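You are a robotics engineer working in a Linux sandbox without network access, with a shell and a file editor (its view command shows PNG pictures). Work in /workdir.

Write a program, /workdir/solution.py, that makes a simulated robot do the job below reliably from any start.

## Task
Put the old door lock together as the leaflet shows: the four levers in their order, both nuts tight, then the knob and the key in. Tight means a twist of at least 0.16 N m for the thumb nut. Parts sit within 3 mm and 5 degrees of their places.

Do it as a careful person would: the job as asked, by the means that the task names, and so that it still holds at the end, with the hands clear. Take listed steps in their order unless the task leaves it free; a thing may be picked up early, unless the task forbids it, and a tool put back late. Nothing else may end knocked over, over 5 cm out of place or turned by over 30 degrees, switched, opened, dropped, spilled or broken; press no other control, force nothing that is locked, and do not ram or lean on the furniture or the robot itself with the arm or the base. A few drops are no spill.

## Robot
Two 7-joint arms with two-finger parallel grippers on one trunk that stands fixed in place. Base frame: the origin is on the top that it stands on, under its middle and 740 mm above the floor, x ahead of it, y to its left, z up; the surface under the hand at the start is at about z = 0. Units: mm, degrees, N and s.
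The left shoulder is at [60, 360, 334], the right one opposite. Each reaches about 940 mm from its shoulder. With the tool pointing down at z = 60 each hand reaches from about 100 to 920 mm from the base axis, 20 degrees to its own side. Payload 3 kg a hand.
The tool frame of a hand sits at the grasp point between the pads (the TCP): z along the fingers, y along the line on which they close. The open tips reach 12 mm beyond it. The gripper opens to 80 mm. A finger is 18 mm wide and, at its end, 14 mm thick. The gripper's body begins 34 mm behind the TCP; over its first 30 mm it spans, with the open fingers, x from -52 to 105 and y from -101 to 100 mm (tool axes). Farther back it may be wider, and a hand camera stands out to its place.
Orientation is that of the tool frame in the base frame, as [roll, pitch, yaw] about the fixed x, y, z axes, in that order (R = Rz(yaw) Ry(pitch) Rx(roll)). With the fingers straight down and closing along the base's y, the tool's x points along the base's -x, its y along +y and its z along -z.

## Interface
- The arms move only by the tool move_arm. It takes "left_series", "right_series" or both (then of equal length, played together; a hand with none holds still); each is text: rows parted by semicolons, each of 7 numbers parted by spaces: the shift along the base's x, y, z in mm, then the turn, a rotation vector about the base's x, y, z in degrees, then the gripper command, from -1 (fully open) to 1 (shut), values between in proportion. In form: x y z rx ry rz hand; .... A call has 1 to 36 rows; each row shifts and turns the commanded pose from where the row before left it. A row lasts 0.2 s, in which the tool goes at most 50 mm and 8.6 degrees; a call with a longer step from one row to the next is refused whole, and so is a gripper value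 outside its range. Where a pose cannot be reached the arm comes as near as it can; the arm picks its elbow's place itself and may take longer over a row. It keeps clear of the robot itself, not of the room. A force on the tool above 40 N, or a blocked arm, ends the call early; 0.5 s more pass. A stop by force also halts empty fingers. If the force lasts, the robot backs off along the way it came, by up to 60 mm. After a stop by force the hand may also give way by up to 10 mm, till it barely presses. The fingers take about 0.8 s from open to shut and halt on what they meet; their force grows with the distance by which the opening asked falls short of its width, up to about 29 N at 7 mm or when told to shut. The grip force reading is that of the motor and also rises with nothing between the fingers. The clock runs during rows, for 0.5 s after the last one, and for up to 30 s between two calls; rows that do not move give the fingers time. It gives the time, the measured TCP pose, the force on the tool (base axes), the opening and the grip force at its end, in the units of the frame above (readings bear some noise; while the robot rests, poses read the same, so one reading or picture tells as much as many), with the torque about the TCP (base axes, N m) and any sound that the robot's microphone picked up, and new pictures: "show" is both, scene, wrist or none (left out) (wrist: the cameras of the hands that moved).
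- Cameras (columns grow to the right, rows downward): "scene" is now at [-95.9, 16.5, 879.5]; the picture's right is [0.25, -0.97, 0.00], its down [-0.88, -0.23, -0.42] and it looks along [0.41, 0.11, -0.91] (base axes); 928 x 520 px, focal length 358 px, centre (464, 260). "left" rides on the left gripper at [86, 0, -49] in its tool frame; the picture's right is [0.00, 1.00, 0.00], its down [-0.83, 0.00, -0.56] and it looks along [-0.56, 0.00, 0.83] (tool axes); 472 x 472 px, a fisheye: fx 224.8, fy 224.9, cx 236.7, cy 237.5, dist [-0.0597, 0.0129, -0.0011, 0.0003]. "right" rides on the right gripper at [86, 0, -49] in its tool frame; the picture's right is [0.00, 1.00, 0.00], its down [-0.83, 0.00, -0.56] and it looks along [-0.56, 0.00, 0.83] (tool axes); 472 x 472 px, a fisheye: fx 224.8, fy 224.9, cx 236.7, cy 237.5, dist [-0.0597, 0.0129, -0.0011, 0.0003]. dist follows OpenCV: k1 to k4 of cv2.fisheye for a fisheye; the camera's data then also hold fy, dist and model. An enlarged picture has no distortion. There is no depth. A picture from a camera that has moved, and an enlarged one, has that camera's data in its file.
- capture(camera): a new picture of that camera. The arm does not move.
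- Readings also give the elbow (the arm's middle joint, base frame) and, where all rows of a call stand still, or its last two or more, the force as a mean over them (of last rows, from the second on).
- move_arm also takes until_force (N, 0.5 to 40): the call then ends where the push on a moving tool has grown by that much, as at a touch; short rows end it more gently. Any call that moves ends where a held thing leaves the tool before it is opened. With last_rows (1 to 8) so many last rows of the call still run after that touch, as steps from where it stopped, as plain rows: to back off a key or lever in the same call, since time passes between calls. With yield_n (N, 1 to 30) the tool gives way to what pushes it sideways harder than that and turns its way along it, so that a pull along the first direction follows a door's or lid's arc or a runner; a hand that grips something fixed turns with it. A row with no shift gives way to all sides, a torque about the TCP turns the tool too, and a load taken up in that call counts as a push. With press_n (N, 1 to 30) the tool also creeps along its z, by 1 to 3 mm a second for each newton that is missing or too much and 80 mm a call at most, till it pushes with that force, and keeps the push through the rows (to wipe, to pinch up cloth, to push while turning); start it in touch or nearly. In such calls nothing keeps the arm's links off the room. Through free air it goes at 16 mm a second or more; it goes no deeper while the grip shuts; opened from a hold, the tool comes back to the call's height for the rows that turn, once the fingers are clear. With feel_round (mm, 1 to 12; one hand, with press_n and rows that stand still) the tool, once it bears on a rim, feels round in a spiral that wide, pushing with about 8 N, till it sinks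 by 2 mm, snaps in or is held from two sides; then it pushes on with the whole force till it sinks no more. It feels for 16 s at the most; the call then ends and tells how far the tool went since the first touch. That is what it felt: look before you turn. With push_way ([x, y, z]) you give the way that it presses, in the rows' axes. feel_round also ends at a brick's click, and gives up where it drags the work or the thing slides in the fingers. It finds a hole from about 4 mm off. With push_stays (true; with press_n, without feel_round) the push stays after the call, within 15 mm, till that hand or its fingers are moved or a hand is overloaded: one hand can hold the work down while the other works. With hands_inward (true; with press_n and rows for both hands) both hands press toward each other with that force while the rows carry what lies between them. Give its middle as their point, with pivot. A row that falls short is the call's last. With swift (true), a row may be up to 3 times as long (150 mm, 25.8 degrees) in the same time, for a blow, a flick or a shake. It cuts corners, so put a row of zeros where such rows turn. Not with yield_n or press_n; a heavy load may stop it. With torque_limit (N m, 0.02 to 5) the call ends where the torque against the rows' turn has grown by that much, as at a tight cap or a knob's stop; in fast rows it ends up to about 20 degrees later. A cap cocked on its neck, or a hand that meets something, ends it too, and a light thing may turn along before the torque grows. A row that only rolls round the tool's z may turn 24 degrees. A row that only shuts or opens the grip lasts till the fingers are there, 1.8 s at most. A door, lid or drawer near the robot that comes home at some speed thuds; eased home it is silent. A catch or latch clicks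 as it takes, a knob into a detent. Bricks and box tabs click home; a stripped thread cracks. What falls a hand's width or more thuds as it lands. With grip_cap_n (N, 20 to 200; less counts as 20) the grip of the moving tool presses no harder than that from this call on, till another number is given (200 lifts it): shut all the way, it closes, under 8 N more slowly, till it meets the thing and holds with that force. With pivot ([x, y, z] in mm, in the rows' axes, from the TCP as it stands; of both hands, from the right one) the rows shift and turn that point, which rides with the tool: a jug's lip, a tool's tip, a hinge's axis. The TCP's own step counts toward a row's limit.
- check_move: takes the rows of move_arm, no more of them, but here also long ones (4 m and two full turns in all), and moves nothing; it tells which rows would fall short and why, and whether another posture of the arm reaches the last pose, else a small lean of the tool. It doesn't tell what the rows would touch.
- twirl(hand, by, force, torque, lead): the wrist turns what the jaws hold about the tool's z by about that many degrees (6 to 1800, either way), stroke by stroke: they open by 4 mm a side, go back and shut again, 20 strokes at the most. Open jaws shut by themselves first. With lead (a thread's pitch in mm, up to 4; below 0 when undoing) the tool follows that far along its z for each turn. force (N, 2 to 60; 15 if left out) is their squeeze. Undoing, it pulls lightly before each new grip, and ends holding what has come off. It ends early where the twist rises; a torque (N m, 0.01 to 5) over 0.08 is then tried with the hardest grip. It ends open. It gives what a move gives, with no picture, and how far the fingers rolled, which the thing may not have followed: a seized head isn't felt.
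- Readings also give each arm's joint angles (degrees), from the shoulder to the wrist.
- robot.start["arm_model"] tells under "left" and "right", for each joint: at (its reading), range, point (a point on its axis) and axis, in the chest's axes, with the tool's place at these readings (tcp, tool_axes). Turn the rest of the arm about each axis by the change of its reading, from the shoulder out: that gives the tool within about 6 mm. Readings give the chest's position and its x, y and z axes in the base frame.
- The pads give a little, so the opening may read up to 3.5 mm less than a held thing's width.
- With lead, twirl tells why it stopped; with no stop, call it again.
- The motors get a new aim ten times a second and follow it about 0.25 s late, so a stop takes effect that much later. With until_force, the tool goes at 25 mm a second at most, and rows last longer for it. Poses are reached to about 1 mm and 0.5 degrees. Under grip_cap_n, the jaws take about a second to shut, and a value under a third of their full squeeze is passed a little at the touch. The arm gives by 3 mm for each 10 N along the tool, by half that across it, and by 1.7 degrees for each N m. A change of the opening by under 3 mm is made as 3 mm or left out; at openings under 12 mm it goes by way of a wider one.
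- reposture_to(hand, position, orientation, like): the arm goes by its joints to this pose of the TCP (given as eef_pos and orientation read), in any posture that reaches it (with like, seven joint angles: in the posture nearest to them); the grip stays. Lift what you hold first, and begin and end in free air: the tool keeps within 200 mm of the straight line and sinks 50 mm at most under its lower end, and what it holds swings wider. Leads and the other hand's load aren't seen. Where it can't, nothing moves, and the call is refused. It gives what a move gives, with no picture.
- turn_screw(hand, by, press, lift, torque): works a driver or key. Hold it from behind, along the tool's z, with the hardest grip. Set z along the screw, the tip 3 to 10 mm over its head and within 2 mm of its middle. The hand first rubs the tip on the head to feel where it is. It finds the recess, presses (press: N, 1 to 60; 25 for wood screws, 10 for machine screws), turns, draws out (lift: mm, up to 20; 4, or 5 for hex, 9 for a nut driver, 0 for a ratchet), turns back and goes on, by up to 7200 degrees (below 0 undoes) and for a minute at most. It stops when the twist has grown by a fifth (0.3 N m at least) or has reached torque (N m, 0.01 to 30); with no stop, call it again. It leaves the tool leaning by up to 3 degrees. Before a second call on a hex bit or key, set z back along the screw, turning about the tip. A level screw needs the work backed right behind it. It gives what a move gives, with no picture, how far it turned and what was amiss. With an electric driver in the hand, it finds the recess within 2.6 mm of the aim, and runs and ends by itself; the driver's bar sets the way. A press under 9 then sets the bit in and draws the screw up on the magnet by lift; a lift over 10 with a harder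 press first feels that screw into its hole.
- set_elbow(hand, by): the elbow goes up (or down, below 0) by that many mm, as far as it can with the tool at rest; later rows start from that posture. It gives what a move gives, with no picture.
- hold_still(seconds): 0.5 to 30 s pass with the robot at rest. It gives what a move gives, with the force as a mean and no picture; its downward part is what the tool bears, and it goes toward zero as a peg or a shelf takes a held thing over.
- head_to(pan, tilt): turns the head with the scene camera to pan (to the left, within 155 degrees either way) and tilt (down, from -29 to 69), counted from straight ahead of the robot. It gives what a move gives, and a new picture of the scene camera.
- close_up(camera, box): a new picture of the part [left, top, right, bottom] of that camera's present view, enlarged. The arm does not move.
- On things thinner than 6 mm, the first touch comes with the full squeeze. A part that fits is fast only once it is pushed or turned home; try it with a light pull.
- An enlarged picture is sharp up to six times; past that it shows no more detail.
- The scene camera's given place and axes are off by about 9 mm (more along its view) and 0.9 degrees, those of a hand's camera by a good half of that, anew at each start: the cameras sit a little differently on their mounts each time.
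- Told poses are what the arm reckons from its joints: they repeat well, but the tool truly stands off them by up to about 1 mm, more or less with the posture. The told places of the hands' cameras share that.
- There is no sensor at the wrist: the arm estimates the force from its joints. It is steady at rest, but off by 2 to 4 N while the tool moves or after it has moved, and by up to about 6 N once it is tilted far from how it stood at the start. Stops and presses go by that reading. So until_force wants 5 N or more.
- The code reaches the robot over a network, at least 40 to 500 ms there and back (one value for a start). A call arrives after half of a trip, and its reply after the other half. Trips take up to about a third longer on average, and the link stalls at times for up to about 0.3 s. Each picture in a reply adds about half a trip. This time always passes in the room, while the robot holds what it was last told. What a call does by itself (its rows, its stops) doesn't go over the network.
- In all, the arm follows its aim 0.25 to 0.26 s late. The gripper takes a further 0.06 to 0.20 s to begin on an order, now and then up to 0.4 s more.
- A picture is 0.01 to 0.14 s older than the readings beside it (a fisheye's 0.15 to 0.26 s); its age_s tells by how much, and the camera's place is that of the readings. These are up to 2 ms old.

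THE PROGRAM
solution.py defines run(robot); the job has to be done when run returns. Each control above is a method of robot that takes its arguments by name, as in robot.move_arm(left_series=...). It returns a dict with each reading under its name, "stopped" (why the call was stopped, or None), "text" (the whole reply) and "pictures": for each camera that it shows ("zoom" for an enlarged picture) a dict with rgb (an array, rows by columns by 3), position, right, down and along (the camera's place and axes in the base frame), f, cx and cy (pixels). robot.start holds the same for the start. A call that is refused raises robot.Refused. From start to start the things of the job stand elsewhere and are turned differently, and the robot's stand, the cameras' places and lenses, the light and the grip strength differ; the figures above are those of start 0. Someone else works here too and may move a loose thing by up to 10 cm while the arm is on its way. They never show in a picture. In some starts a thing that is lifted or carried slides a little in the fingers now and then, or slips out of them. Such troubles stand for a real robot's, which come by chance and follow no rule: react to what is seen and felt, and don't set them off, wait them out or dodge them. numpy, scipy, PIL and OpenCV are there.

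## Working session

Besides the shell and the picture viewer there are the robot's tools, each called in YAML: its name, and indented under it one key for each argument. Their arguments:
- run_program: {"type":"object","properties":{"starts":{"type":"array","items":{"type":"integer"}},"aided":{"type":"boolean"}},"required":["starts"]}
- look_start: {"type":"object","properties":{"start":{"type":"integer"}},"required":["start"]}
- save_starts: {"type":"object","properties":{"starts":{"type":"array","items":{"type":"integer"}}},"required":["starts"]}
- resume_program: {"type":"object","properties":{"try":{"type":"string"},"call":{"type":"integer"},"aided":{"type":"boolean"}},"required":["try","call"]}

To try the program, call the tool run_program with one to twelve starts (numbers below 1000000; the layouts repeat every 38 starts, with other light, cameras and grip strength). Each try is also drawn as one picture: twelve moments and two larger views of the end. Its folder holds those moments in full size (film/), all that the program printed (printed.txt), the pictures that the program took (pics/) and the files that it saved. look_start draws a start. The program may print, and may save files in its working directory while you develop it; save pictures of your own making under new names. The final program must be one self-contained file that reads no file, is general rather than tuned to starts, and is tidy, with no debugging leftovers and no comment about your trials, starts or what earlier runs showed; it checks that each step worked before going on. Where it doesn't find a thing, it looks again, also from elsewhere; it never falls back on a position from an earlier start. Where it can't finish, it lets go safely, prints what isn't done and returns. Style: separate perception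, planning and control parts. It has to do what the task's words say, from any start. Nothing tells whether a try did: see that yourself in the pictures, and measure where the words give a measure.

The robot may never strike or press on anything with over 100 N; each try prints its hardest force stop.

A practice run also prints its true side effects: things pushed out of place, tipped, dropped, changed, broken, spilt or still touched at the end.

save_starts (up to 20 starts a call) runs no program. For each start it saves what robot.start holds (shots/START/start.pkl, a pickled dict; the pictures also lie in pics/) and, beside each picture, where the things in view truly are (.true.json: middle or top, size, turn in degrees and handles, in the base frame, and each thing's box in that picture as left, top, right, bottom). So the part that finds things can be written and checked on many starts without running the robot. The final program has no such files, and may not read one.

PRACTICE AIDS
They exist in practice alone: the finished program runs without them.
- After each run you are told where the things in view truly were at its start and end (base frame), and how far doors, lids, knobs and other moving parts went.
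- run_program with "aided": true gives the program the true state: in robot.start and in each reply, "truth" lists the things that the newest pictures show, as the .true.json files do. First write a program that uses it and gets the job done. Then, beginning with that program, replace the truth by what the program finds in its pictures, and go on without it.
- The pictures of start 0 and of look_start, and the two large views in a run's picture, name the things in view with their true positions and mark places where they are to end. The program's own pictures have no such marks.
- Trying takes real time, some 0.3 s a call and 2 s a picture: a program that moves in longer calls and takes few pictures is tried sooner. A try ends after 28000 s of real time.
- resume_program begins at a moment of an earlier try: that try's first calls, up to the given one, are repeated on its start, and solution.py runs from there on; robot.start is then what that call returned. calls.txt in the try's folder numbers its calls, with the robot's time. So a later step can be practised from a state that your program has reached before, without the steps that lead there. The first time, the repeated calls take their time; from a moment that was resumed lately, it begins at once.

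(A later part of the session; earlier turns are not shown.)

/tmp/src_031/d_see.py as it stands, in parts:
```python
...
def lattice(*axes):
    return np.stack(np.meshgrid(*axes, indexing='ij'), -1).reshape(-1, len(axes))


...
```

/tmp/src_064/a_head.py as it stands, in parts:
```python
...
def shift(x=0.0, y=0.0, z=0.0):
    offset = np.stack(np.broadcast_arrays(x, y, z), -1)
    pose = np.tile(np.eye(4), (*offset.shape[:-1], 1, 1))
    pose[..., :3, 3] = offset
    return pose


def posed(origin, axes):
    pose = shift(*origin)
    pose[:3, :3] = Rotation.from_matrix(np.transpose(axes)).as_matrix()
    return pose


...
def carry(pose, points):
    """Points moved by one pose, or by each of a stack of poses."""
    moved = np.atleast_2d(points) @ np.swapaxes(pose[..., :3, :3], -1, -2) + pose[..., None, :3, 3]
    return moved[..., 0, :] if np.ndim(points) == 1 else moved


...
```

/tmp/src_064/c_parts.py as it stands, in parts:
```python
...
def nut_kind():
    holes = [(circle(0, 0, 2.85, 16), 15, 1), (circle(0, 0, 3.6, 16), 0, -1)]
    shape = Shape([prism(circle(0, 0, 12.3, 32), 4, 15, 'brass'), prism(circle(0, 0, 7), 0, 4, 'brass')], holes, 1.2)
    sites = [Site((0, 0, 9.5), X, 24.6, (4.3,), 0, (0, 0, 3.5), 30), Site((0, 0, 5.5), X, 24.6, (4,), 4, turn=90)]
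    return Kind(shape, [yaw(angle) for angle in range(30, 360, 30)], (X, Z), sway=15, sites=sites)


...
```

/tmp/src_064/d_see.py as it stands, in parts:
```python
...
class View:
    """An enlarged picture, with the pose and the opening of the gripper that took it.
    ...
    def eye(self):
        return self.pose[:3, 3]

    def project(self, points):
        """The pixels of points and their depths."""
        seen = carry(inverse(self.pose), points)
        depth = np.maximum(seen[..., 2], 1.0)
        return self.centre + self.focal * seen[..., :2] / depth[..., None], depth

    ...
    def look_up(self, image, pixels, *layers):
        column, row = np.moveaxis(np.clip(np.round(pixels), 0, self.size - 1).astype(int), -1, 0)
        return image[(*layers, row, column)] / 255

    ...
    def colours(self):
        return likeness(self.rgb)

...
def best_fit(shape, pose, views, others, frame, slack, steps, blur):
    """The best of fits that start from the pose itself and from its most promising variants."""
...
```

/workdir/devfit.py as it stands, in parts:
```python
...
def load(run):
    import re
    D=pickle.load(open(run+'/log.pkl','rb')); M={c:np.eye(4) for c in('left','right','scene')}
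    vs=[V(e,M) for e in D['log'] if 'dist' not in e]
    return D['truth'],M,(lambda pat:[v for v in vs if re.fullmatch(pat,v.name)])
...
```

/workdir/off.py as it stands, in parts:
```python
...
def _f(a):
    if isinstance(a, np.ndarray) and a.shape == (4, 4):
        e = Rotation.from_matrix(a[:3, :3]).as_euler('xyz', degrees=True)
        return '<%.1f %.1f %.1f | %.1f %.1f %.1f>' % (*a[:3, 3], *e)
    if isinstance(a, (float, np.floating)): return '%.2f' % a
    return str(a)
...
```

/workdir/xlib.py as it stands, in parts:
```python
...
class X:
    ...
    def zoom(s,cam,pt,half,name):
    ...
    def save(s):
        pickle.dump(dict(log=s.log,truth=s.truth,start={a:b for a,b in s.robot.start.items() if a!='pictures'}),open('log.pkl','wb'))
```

View /tmp/a.png

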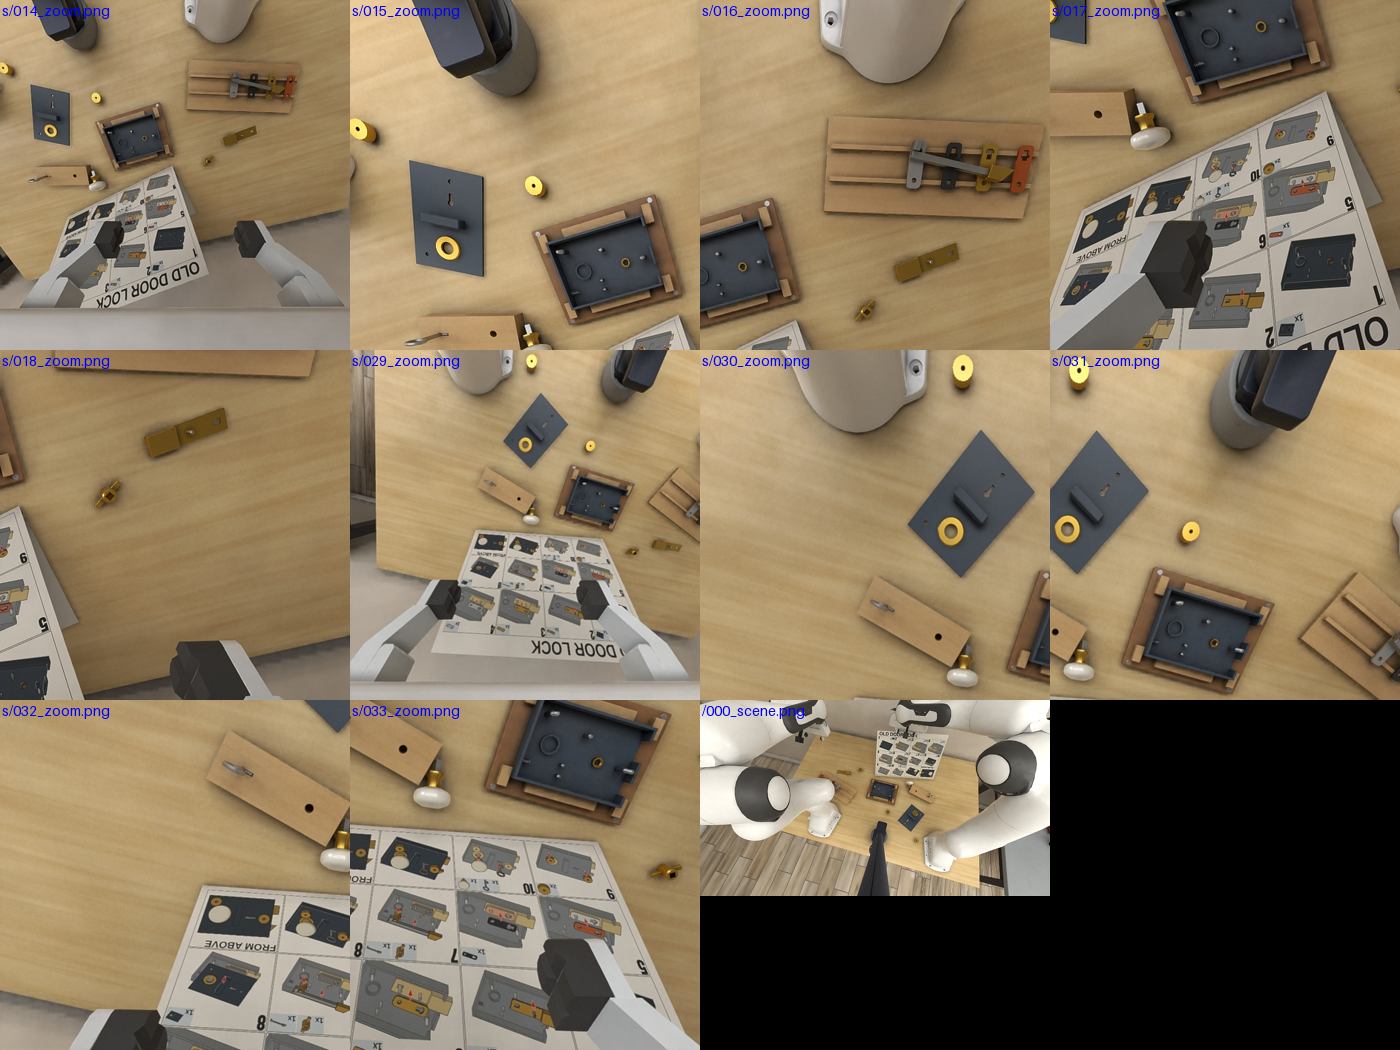

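```bash
cd /workdir; sed -n 305,456p src/d_see.py; grep -n "def trunk_kind" -A12 src/c_parts.py; grep -n "def nut_kind" -A8 src/c_parts.py
```

```text
        chosen.append(order[left[0]])
        left = left[norm(marks[left] - marks[left[0]]).max(1) > apart]
    return chosen


def telling_points(shape, rest):
    """A few points on top of a lying shape whose colours set it off from wood, the most telling first."""
    skin = shape.skin_seen(carry(inverse(rest), 1000 * Z))
    skin = skin[shape.skin_materials[skin] != 'wood']
    if not len(skin):
        return []
    points, materials = carry(rest, shape.skin[skin]), shape.skin_materials[skin]
    main = 'brass' if np.mean(materials == 'brass') > 0.2 else max(set(materials), key=list(materials).count)
    chosen = [np.argmin(norm(points - points[materials == main].mean(0)) + 1000 * (materials != main))]
    middles = 0.85 * points + 0.15 * points.mean(0)
    while len(chosen) < 7:
        chosen.append(norm(points[:, None] - points[chosen]).min(1).argmax())
    chosen[1:] = [norm(points - middles[k]).argmin() for k in chosen[1:]]
    return [(points[k], materials[k]) for k in chosen]


def guesses(kind, view, others, area, rests, step):
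    """Poses within an area (x0, x1, y0, y1) in which the view shows the kind's colours."""
    cells = lattice(np.arange(*area[:2], step), np.arange(*area[2:], step), [0])
    angles = np.linspace(0, kind.period, int(np.radians(kind.period) * kind.shape.radius / step) + 1, endpoint=False)
    turns = np.array([yaw(angle) for angle in angles])
    found, likelihoods = [], []
    for rest in rests:
        marks = telling_points(kind.shape, rest) or [(carry(rest, kind.shape.middle), 'wood')]
        anchor, material = marks[0]
        pixels = view.project(cells + anchor * Z)[0]
        spots = cells[view.inside(pixels) & (view.look_up(view.colours[material], pixels) > 0.65)]
        spots = spots[view.shows(spots + (anchor[2] + 2) * Z, others)]
        turned = turns if np.allclose(rest[2, 2], 1) else np.concatenate(
            [yaw(angle) @ turns for angle in range(0, 360, kind.period)])
        turned = turned @ shift(*-anchor[:2]) @ rest
        likely = np.zeros((len(spots), len(turned)))
        for point, material in marks:
            pixels = view.project(spots[:, None] + carry(turned @ inverse(rest), point))[0]
            likely += np.where(view.inside(pixels), view.look_up(view.colours[material], pixels), 0.5) / len(marks)
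        spot, turn = np.nonzero(likely > 0.5)
        best = np.argsort(-likely[spot, turn])[:40000]
        poses = turned[turn[best]]
        poses[:, :3, 3] += spots[spot[best]]
        found.append(poses)
        likelihoods.append(likely[spot[best], turn[best]])
    return np.concatenate(found)[np.argsort(-np.concatenate(likelihoods))[:40000]]


def polished(kind, pose, view, views, others, step):
    """The poses that a guess from one view leads to, when it is made to fit that view and then all views."""
    shape = kind.shape
    fine = np.linspace(-0.8, 0.8, 5) * step
    poses = variants(pose, shift(*carry(pose, shape.middle)),
                     lattice(fine, fine, [0], [0], [0], np.degrees(fine / shape.radius)))
    pose = poses[rough_ratings(shape, poses, view, step / 3).argmax()]
    if kind.loose:
        sight = unit(view.eye - carry(pose, shape.middle))
        poses = np.array([shift(*sight * by) @ pose for by in np.arange(-20, 36, 1.5) / max(sight[2], 0.5)])
        poses = poses[carry(poses, shape.corners)[..., 2].min(1) > -3]
        pose = poses[sum(rough_ratings(shape, poses, other, step / 3) for other in views).argmax()]
    poses = [pose]
    if kind.leans:
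        frame = shift(*carry(pose, shape.middle)) @ yaw(heading(pose))
        tilted = np.concatenate([shift(*sight * by) @ variants(pose, frame, lattice(
            [0], [0], [0], range(-30, 31, 10), range(-20, 21, 4), [0])) for by in range(-12, 13, 3)])
        poses.append(tilted[sum(rough_ratings(shape, tilted, other, step / 3) for other in views).argmax()])
    return [fit(shape, pose, views, others, kind.slack, step) for pose in poses]


def search(kind, views, others, area, rests, count=5):
    """The poses that a thing of this kind most likely has, as (belief, pose)."""
    step = np.clip(kind.shape.radius / 13, 2.5, 12)
    poses, ratings, sources = [], [], []
    for view in views:
        guessed = guesses(kind, view, others, area, shift(z=kind.height) @ np.array(rests), step)
        rated = rough_ratings(kind.shape, guessed, view, 0.6 * step)
        for k in distinct(kind.shape, guessed, rated, 2 * count, 3 * step):
            if not sunk_into(kind.shape, guessed[k], others):
                poses.append(guessed[k])
                ratings.append(rated[k])
                sources.append(view)
    found = []
    for k in distinct(kind.shape, np.array(poses), np.array(ratings), count, 2 * step) if poses else ():
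        near = [view for view in views
                if view is sources[k] or view.inside(view.project(carry(poses[k], kind.shape.middle))[0])]
        found += [(belief(kind.shape, pose, near, others), pose)
                  for pose in polished(kind, poses[k], sources[k], near, others, step)
                  if not sunk_into(kind.shape, pose, others)]
    return found


class Relief:
    """How high the table and the things on it reach round an area."""
    CELL = 3.0

    def __init__(self, things, area):
        self.corner = np.array(area[::2]) - 100.0
        self.size = ((np.array(area[1::2]) + 100 - self.corner) / self.CELL).astype(int)
        heights = np.zeros(self.size, np.float32)
        for thing in things:
            points = carry(thing.pose, thing.shape.cloud)
            points = points[points[:, 2] < 70]
            np.maximum.at(heights, self._cells(points), points[:, 2])
        self.most, self.least = cv2.dilate(heights, np.ones((5, 5))), cv2.erode(heights, np.ones((5, 5)))

    def _cells(self, points):
        cells = np.clip((points[..., :2] - self.corner) // self.CELL, 0, self.size - 1).astype(int)
        return tuple(np.moveaxis(cells, -1, 0))

    def misfit(self, shape, poses):
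        """How far a shape in each pose would float, or be sunk in."""
        points = carry(poses, np.concatenate([thinned(shape.corners, 16), thinned(shape.cloud, 24)]))
        cells, heights = self._cells(points), points[..., 2]
        return np.maximum((heights - self.most[cells]).min(1), (self.least[cells] - heights).max(1)).clip(0)


def search_fallen(kind, views, others, area):
    """The same for a thing that may lie any way up, on or against anything."""
    shape, relief, random = kind.shape, Relief(others, area), np.random.default_rng(0)
    step, seeds = np.clip(shape.radius / 10, 3, 7), []
    for view, height in itertools.product(views, np.arange(0, relief.most.max() + 6, 12)):
        for rests in np.array_split(kind.tumbles, len(kind.tumbles) // 12 + 1):
            poses = guesses(kind, view, others, area, shift(z=height) @ rests, step)
            poses = poses[relief.misfit(shape, poses) < 7][:12000]
            seeds.append(poses[distinct(shape, poses, rough_ratings(shape, poses, view, 0.7 * step), 40, 2 * step)])
    poses = np.concatenate(seeds) if seeds else []
    for count, spread in ((1200, 1.0), (400, 0.8), (200, 0.6), (100, 0.4), (50, 0.3), (25, 0.2)) if len(poses) else ():
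        def rated(poses):
            ratings = np.sort([rough_ratings(shape, poses, view, 0.7 * step * spread) for view in views], 0)
            return ratings[-2:].mean(0) - 0.02 * relief.misfit(shape, poses)

        poses = poses[distinct(shape, poses, rated(poses), count, 2 * step * spread)]
        steps = random.normal(size=(24000 // count, 6)) * spread * [step, step, 5, 10, 10, 10]
        steps[0] = 0
        tried = np.array([variants(pose, shift(*carry(pose, shape.middle)), steps) for pose in poses])
        poses = tried[np.arange(len(poses)), rated(tried.reshape(-1, 4, 4)).reshape(len(poses), -1).argmax(1)]
    fits = [fit(shape, pose, views, others, kind.slack, 2) for pose in poses[:14]]
    return [(belief(shape, pose, views, others) - 0.02 * relief.misfit(shape, pose[None])[0], pose)
            for pose in fits if not sunk_into(shape, pose, others)]


def best_fit(shape, pose, views, others, frame, slack, steps, blur):
    """The best of fits that start from the pose itself and from its most promising variants."""
    poses = variants(pose, frame, steps)
    ratings = sum(rough_ratings(shape, poses, view, blur) for view in views)
    starts = [(pose, 1.0, 1.04)] + [(poses[k], 1.5 * blur, 1.0) for k in distinct(shape, poses, ratings, 2, 2 * blur)]
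    fits = [(fit(shape, start, views, others, slack, reach, frame), favour) for start, reach, favour in starts]
    return max(((favour * belief(shape, pose, views, others), pose) for pose, favour in fits), key=lambda item: item[0])


def table_extent(views, others):
319:def trunk_kind(shoulders):
320-    """The robot's own fixed parts: the feet of its arms and the mast of its head."""
321-    solids = [prism(circle(0, 0, 58), 0, 25, 'iron'),
322-              Solid(np.concatenate([raised(circle(0, 0, 34, 8), 0), raised(circle(-40, 0, 34, 8), 800)]), 'iron')]
323-    for x, y, z in shoulders:
324-        solids += [prism(np.concatenate([circle(x, y, 78), circle(x - 70, y, 85)]), 0, 140, 'white'),
325-                   prism(circle(x, y, 68), 140, z, 'white'),
326-                   lathed(x, y, [(70, z - 100), (120, z - 40), (120, z + 40), (70, z + 90)], 'white')]
327-    return Kind(Shape(solids, spacing=10))
328-
329-
261:def nut_kind():
262-    holes = [(circle(0, 0, 2.85, 16), 15, 1), (circle(0, 0, 3.6, 16), 0, -1)]
263-    shape = Shape([prism(circle(0, 0, 12.3, 32), 4, 15, 'brass'), prism(circle(0, 0, 7), 0, 4, 'brass')], holes, 1.2)
264-    sites = [Site((0, 0, 9.5), X, 24.6, (4.3,), 0, (0, 0, 3.5), 30), Site((0, 0, 5.5), X, 24.6, (4,), 4, turn=90)]
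265-    return Kind(shape, [yaw(angle) for angle in range(30, 360, 30)], (X, Z), sway=15, sites=sites)
266-
267-
268-SPINDLE = Shape([block(-3.7, 3.7, -3.7, 3.7, 0, 19, 'mirror')], spacing=0.6)
269-SPINDLE_PLAY = 3.0
```

```bash
cd /workdir; sed -n 456,480p src/d_see.py; for d in $(ls -d runs/0[3-6]*_start* | sort -V); do s=${d##*start}; if [ $((s%38)) = 5 ] && [ -f $d/log.txt ]; then echo $d; grep -E "\] table|(candidate|refine) (first|second) nut" $d/log.txt | head -8 | cut -c1-150; fi; done; grep -h "\] table" runs/0[56]*/log.txt | grep -o "(np.int64([-0-9]*)" | sort | uniq -c; cat runs/066_start1031/pics/030_zoom.json; sed -n 1,30p src/d_see.py
```

```text
def table_extent(views, others):
    """The rectangle (x0, x1, y0, y1) round the table top: where the views show the tint of the wood ahead."""
    xs, ys = np.arange(-200, 1000, 10), np.arange(-1000, 1001, 10)
    cells = lattice(xs, ys, [0])
    ahead = np.all(np.abs(cells[:, :2] - [300, 0]) < [200, 400], 1)
    alike, seen = np.zeros((2, len(cells)))
    for view in views:
        pixels, shown = view.project(cells)[0], view.shows(cells, others)
        tint = 255 * view.look_up(np.dstack(tints(view.rgb, 2)[1:]), pixels)
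        sample = shown & ahead & (view.look_up(view.colours['wood'], pixels) > 0.5)
        if sample.sum() > 300:
            alike += shown & (norm(tint - np.median(tint[sample], 0)) < 0.11)
            seen += shown
    gain = ((alike - 0.25 * seen) / np.maximum(seen, 1)).reshape(len(xs), len(ys))

    def best_run(values):
        sums = np.concatenate([[0], np.cumsum(values)])
        return slice(*np.unravel_index(np.triu(sums - sums[:, None]).argmax(), (len(sums),) * 2))

    columns = best_run(gain[(xs > 100) & (xs < 500)].sum(0))
    rows = best_run(gain[:, columns].sum(1))
    return (*xs[rows][[0, -1]], *ys[columns][[0, -1]])


def find_leaflet(views, area, others):
runs/038_start5
[30 v20 26s] table (np.int64(-200), np.int64(720), np.int64(-600), np.int64(700))
runs/040_start5
[30 v20 25s] table (np.int64(-200), np.int64(720), np.int64(-600), np.int64(700))
[138 v54 459s] candidate first nut 0.90 <34.2 -223.9 -0.9 | -0.4 1.8 0.3>
[147 v56 510s] refine first nut 0.60 <35.7 -223.0 1.1 | -1.3 0.1 -8.6> [0.6  0.6  0.59 0.55 0.4  0.38]
[147 v56 511s] candidate second nut 0.83 <164.4 -16.9 -0.9 | 0.2 2.4 -9.8>
[151 v58 520s] refine second nut 0.61 <166.1 -15.6 1.0 | 0.2 -0.7 -9.6> [0.61 0.61 0.61 0.61 0.59 0.41]
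runs/041_start5
[30 v20 29s] table (np.int64(-200), np.int64(720), np.int64(-600), np.int64(700))
[119 v50 339s] candidate first nut 0.75 <35.9 -221.5 0.9 | 0.1 2.0 4.1>
[126 v52 361s] refine first nut 0.92 <36.2 -221.8 2.0 | -0.0 0.2 4.1> [0.92 0.9  0.87 0.57 0.57 0.56]
[126 v52 362s] candidate second nut 0.70 <166.8 -15.9 0.8 | 3.3 0.5 25.1>
[130 v54 369s] refine second nut 0.82 <166.3 -15.7 1.3 | 0.5 -0.2 27.2> [0.82 0.8  0.8  0.51 0.51 0.51]
[479 v175 895s] refine first nut 0.67 <409.8 -359.7 -0.7 | -1.5 0.8 -8.1> [0.67 0.67 0.66 0.64 0.46 0.43]
runs/053_start43
[30 v20 25s] table (np.int64(-200), np.int64(730), np.int64(-600), np.int64(710))
[123 v56 554s] candidate first nut 0.89 <34.2 -224.0 -2.0 | -0.5 1.0 11.3>
[131 v58 594s] refine first nut 0.69 <36.2 -224.9 -0.6 | -0.6 0.4 1.6> [0.69 0.69 0.69 0.68 0.48 0.48]
[131 v58 597s] candidate second nut 0.78 <166.6 -18.2 0.1 | -2.5 -0.8 11.8>
[135 v60 608s] refine second nut 0.80 <166.4 -18.1 -0.3 | 0.5 1.1 11.8> [0.8  0.77 0.77 0.77 0.71 0.49]
runs/054_start43
runs/055_start43
runs/056_start43
runs/057_start43
runs/058_start43
runs/059_start43
      6 (np.int64(-200)
      2 (np.int64(-50)
     27 (np.int64(-60)
      7 (np.int64(-70)
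      6 (np.int64(-80)
{"position": [319.8, -168.8, 450.1], "right": [-0.255, 0.967, -0.0017], "down": [0.9296, 0.2457, 0.2747], "along": [0.2661, 0.0685, -0.9615], "f": 371.2, "cx": 334.0, "cy": 461.4, "age_s": 0.215}# ---------------------------------------------------------------------------------------------
# Perception
# ---------------------------------------------------------------------------------------------

class Camera:
    """A hand's fisheye camera, with the correction that its told place needs."""
    WIDEST = 1.25

    def __init__(self, hand, picture, tool):
        self.hand = hand
        self.told = inverse(tool) @ posed(picture['position'], [picture[axis] for axis in ('right', 'down', 'along')])
        self.correction = np.eye(4)
        self.matrix = np.array([[picture['f'], 0, picture['cx']], [0, picture['fy'], picture['cy']], [0, 0, 1.0]])
        self.bend = np.array(picture['dist'], float)

    @property
    def mount(self):
        return self.told @ self.correction

    def box(self, tool, points, margin):
        """The part of the fisheye picture whose enlargement shows the points and a margin round them."""
        seen = carry(inverse(tool @ self.mount), points)
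        depth = np.maximum(seen[:, 2:], 20)
        low, high = ((seen[:, :2] - margin) / depth).min(0), ((seen[:, :2] + margin) / depth).max(0)
        low, high = np.clip([low, high], -self.WIDEST, self.WIDEST)
        half = max((high - low).max() / 2, 0.16)
        middle = np.clip((low + high) / 2, half - self.WIDEST, self.WIDEST - half)
        wanted = np.concatenate([middle - half, middle + half])

        def miss(box):
```

```bash
cd /workdir; cat > /tmp/p.py <<'EOF'
import glob,json,numpy as np
from PIL import Image,ImageDraw
sel=[]
for f in sorted(glob.glob('/workdir/runs/066_start1031/pics/*zoom.json')):
    j=json.load(open(f)); p=np.array(j['position']); d=np.array([37,-224,8])-p
    z=d@j['along']; u=j['cx']+j['f']*(d@j['right'])/z; v=j['cy']+j['f']*(d@j['down'])/z
    if z>0 and 0<u<472 and 0<v<472:
        print(f[-13:-10],int(z),int(j['f']),int(u),int(v),end='; ')
        if j['f']>600: sel.append(f[:-4]+'png')
W=236;C=6
im=Image.new('RGB',(W*C,W*max(1,(len(sel)+C-1)//C)))
for k,f in enumerate(sel):
    p=Image.open(f).convert('RGB'); p.thumbnail((W,W)); ImageDraw.Draw(p).text((2,2),f[-12:-9],fill=(0,0,255),font_size=14); im.paste(p,(k%C*W,k//C*W))
im.save('/tmp/a.png')
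EOF
python3 /tmp/p.py
```

```text
014 378 189 9 93; 015 379 360 18 178; 029 346 190 244 19; 030 346 371 354 34; 031 346 361 39 37; 070 543 564 141 468; 084 215 449 430 0; 088 309 471 103 341; 151 182 1304 208 247; 157 182 1304 207 247; 409 373 191 3 92; 410 373 360 7 175; 422 348 189 247 20; 423 348 362 361 40; 424 348 359 45 38; 513 325 347 14 441; 516 291 304 32 464; 536 213 355 68 418; 538 178 257 90 385; 544 214 212 134 292; 548 326 222 417 348; 552 294 222 436 373; 615 375 189 5 93; 616 375 362 10 176; 628 347 189 247 19; 629 347 363 360 37; 630 347 359 47 36; 634 220 1487 242 195; 636 182 1304 239 202; 656 377 188 63 151; 657 377 356 120 285; 675 350 188 186 84; 676 350 336 253 149; 
```

View /tmp/a.png

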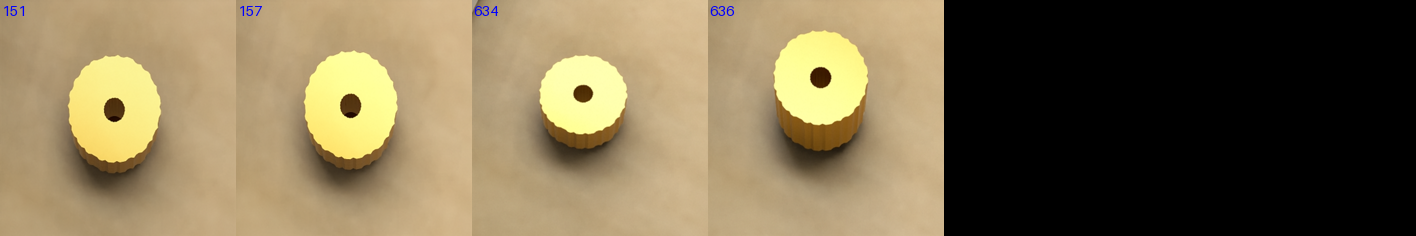

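```bash
cd /workdir; grep -n "^def belief" -B45 -A28 src/d_see.py; cat > /tmp/t.py <<'EOF'
from off import *
from off import _f
import json,types
kind=nut_kind()
def pv(f):
    j=json.load(open(f+'.json')); j['rgb']=np.array(Image.open(f+'.png').convert('RGB'))
    v=View(j,types.SimpleNamespace(mount=np.eye(4),hand='left'),posed(j['position'],[j[a] for a in ('right','down','along')]),80); v.blinds=[]; return v
for n in (151,157,634,636):
    v=pv('runs/066_start1031/pics/%03d_zoom'%n)
    span=(-6,-3,0,3,6); p=shift(37,-224,0)
    sc,pose=best_fit(kind.shape,p,[v],[],shift(37,-224,8),(5,5,0.5,1,1,10),lattice(span,span,[0],[0],[0],[0]),1.2)
    px=v.project(carry(pose,np.array([[8,0,15],[-8,0,15],[0,8,15],[0,-8,15]])))[0]
    print(n,'%.2f'%sc,_f(pose),[tuple(int(c) for c in v.rgb[int(b),int(a)]) for a,b in px],v.look_up(v.colours['brass'],px).round(2), v.rgb[20,20])
EOF
OPENBLAS_NUM_THREADS=1 python3 -c "exec(open('/tmp/t.py').read())"
```

```text
229-    return merit(np.average(matches(edges), weights=edges.shares), colours / max(shown.sum(), 1)), shown.mean()
230-
231-
232-@functools.lru_cache(maxsize=4096)
233-def samples_seen(shape, offset):
234-    """48 edge points and a few points on the faces that show from an eye so far off the shape's middle."""
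235-    eye = shape.middle + offset
236-    seen, _ = shape.edges_seen(eye)
237-    if not len(seen):
238-        return seen, seen
239-    lengths = np.cumsum(shape.shares[seen] * norm(np.cross(unit(shape.points[seen] - eye), shape.tangents[seen])))
240-    return seen[np.searchsorted(lengths, (np.arange(48) + 0.5) / 48 * lengths[-1])], thinned(shape.skin_seen(eye), 32)
241-
242-
243-def rough_ratings(shape, poses, view, blur):
244-    """A quick rating of many poses, which forgives `blur` mm."""
245-    if len(poses) > 6000:
246-        return np.concatenate([rough_ratings(shape, half, view, blur) for half in np.array_split(poses, 2)])
247-    middles = carry(poses, shape.middle)
248-    pixels, depth = view.project(middles)
249-    ratings = np.zeros((len(poses), 2))
250-    within = np.flatnonzero(view.inside(pixels))
251-    if not len(within):
252-        return ratings[:, 0]
253-    maps = view.edges_within(max(1, round(blur * view.focal / np.median(depth[within]))))
254-    eyes = np.einsum('nji,nj->ni', poses[within, :3, :3], view.eye - middles[within])
255-    aspects = np.round(3 * unit(eyes)).astype(int) @ [1, 8, 64]
256-    grain = 2 ** np.round(np.log2(np.median(depth[within]) / 4))
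257-    for aspect in np.unique(aspects):
258-        group = within[aspects == aspect]
259-        seen, skin = samples_seen(shape, tuple(np.round(eyes[aspects == aspect].mean(0) / grain) * grain))
260-        if not len(seen):
261-            continue
262-        points = np.concatenate([shape.points[seen], shape.points[seen] + shape.tangents[seen], shape.skin[skin]])
263-        on_edge, ahead, on_skin = np.split(view.project(carry(poses[group], points))[0], [48, 96], axis=1)
264-        run = ahead - on_edge
265-        layers = np.round(np.arctan2(run[..., 1], run[..., 0]) / np.pi * view.DIRECTIONS).astype(int) % view.DIRECTIONS
266-        ratings[group, 0] = np.where(view.inside(on_edge), view.look_up(maps, on_edge, layers), 0.3).mean(1)
267-        for material in set(shape.skin_materials[skin]):
268-            spots = on_skin[:, shape.skin_materials[skin] == material]
269-            alike = np.where(view.inside(spots), view.look_up(view.colours[material], spots), 0.5)
270-            ratings[group, 1] += alike.sum(1) / len(skin)
271-    return merit(*ratings.T)
272-
273-
274:def belief(shape, pose, views, others):
275-    """How well the views from the two best places bear out a pose; one that shows little of it counts less."""
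276-    scores = {}
277-    for view in views:
278-        score, shown = support(shape, pose, view, others)
279-        if shown > 0.25:
280-            place = tuple(np.round(view.tool[:3, 3]))
281-            scores[place] = max(scores.get(place, 0), score * soft_step(shown, -0.2, 0.6))
282-    return np.mean(sorted(scores.values())[-2:]) if scores else 0.0
283-
284-
285-def sunk_into(shape, pose, others):
286-    """Whether a shape in this pose would be deep in the table or in other things."""
287-    points = carry(pose, thinned(shape.skin - 1.2 * shape.skin_normals, 60))
288-    inside = points[:, 2] < -4
289-    for thing in others:
290-        inside |= thing.shape.distance(carry(inverse(thing.pose), points)) < -0.5
291-    return inside.mean() > 0.2
292-
293-
294-def variants(pose, frame, steps):
295-    """The pose after each of some steps (shift and turn) that are given in a frame."""
296-    return frame @ shift(*steps[:, :3].T) @ spin(steps[:, 3:]) @ inverse(frame) @ pose
297-
298-
299-def distinct(shape, poses, ratings, count, apart):
300-    """The best rated poses, leaving out those that lie close to a better one."""
301-    order = np.argsort(-ratings)[:3000]
302-    marks = carry(poses[order], thinned(shape.corners, 8))
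151 0.51 <34.6 -222.0 0.4 | 0.1 0.1 -1.9> [(251, 222, 112), (252, 242, 146), (251, 235, 133), (252, 236, 133)] [0.89 0.07 0.38 0.37] [164 142 107]
157 0.50 <33.9 -222.3 0.9 | 0.2 0.2 2.1> [(255, 237, 121), (255, 255, 155), (255, 250, 141), (255, 250, 142)] [0.88 0.03 0.39 0.38] [175 152 114]
634 0.43 <41.0 -225.5 1.4 | -0.8 -0.3 -1.0> [(254, 254, 158), (253, 253, 174), (255, 255, 173), (255, 255, 175)] [0. 0. 0. 0.] [157 138 105]
636 0.51 <38.1 -225.9 1.9 | -1.2 0.1 -0.5> [(254, 254, 162), (255, 250, 140), (254, 253, 153), (255, 255, 151)] [0.   0.42 0.08 0.2 ] [169 149 112]
```

```bash
cd /workdir; sed -n 524,612p runs/066_start1018/calls.txt | awk '{printf "%s:%s:%s ", $1,int($2),substr($4,1,5)}'; echo; python3 - <<'EOF'
import glob
from PIL import Image,ImageDraw
run='/workdir/runs/066_start1018'
calls=[l.split() for l in open(run+'/calls.txt')]
cu=[int(c[0]) for c in calls if c[3]=='close_up']
fs=sorted(f for f in glob.glob(run+'/pics/*.png') if '/000_' not in f)
sel=[(n,f) for n,f in zip(cu,fs) if 524<n<580]
W=280;C=5
im=Image.new('RGB',(W*C,W*((len(sel)+C-1)//C)))
for k,(n,f) in enumerate(sel):
    p=Image.open(f).convert('RGB'); p.thumbnail((W,W)); ImageDraw.Draw(p).text((2,2),'%d %s'%(n,f[-12:-9]),fill=(0,0,255),font_size=14); im.paste(p,(k%C*W,k//C*W))
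im.save('/tmp/a.png')
EOF
grep -h "\] refine" runs/06*/log.txt | sed -E 's/.*refine ([a-z ]*) (0\.[0-9]).*/\2/' | sort | uniq -c | tr '\n' ' '; echo; grep -h "\] spindle" runs/06[1-4]*/log.txt | cut -d' ' -f5- | awk '{print $1, $NF}' | tr -d '>' | tr '\n' ';' | cut -c1-2500
```

```text
524:1307:twirl 525:1308:move_ 526:1308:close 527:1309:close 528:1313:repos 529:1313:close 530:1318:repos 531:1320:repos 532:1324:repos 533:1327:repos 534:1330:repos 535:1331:move_ 536:1331:close 537:1335:move_ 538:1335:close 539:1336:move_ 540:1337:move_ 541:1338:move_ 542:1339:move_ 543:1340:move_ 544:1342:move_ 545:1344:move_ 546:1346:move_ 547:1346:close 548:1351:repos 549:1351:close 550:1351:close 551:1355:repos 552:1356:close 553:1360:move_ 554:1360:close 555:1361:close 556:1363:repos 557:1363:close 558:1366:move_ 559:1367:move_ 560:1368:move_ 561:1369:move_ 562:1370:move_ 563:1371:move_ 564:1375:move_ 565:1376:move_ 566:1378:move_ 567:1378:close 568:1378:close 569:1383:repos 570:1393:move_ 571:1394:move_ 572:1395:close 573:1398:move_ 574:1398:close 575:1399:move_ 576:1400:move_ 577:1401:move_ 578:1402:move_ 579:1403:move_ 580:1404:move_ 581:1407:move_ 582:1408:move_ 583:1410:move_ 584:1413:repos 585:1414:repos 586:1414:close 587:1415:close 588:1420:repos 589:1421:close 590:1424:move_ 591:1425:close 592:1425:close 593:1427:repos 594:1428:close 595:1430:move_ 596:1431:move_ 597:1432:move_ 598:1433:move_ 599:1434:move_ 600:1435:move_ 601:1439:move_ 602:1440:move_ 603:1441:move_ 604:1445:repos 605:1448:repos 606:1450:repos 607:1450:close 608:1450:close 609:1451:close 610:1455:repos 611:1458:repos 
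      6 0.0       2 0.2       6 0.3       5 0.4      10 0.5      58 0.6     157 0.7     173 0.8      95 0.9 
0.45 0.5;0.56 0.4;0.40 0.0;0.49 -12.8;0.48 -0.1;0.47 0.5;0.59 0.4;0.64 -0.3;0.70 0.3;0.00 -40.0;0.00 -40.0;0.41 5.0;0.43 5.1;0.42 -2.4;0.59 -14.5;0.61 -0.3;0.71 0.1;0.57 4.4;0.81 -1.9;0.63 0.4;0.52 0.4;0.55 -0.4;0.57 0.2;0.00 -32.5;0.00 -33.0;0.70 -32.0;0.00 -41.7;0.82 0.4;0.00 -37.3;0.80 -1.5;0.46 0.6;0.62 1.0;0.46 -0.1;0.57 -0.4;0.46 -0.7;0.49 -1.5;0.45 -1.0;0.52 1.2;0.47 1.6;0.45 -16.0;0.61 0.2;0.47 0.6;0.42 15.4;0.48 2.0;0.46 1.1;0.56 0.2;0.64 -0.2;0.66 0.5;0.41 6.2;0.63 -1.7;0.42 1.2;0.42 -2.3;0.44 0.3;0.43 -0.1;0.00 -47.4;0.00 -40.5;0.40 -24.6;0.51 -0.2;0.43 -0.3;0.43 -6.2;0.55 0.1;0.46 0.1;0.43 -0.5;0.58 0.3;0.46 -1.2;0.00 -40.0;0.00 -40.0;0.42 2.2;0.45 -2.6;0.43 1.7;0.49 -22.7;0.57 0.4;0.50 0.2;0.40 -0.3;0.53 1.1;0.45 -0.5;
```

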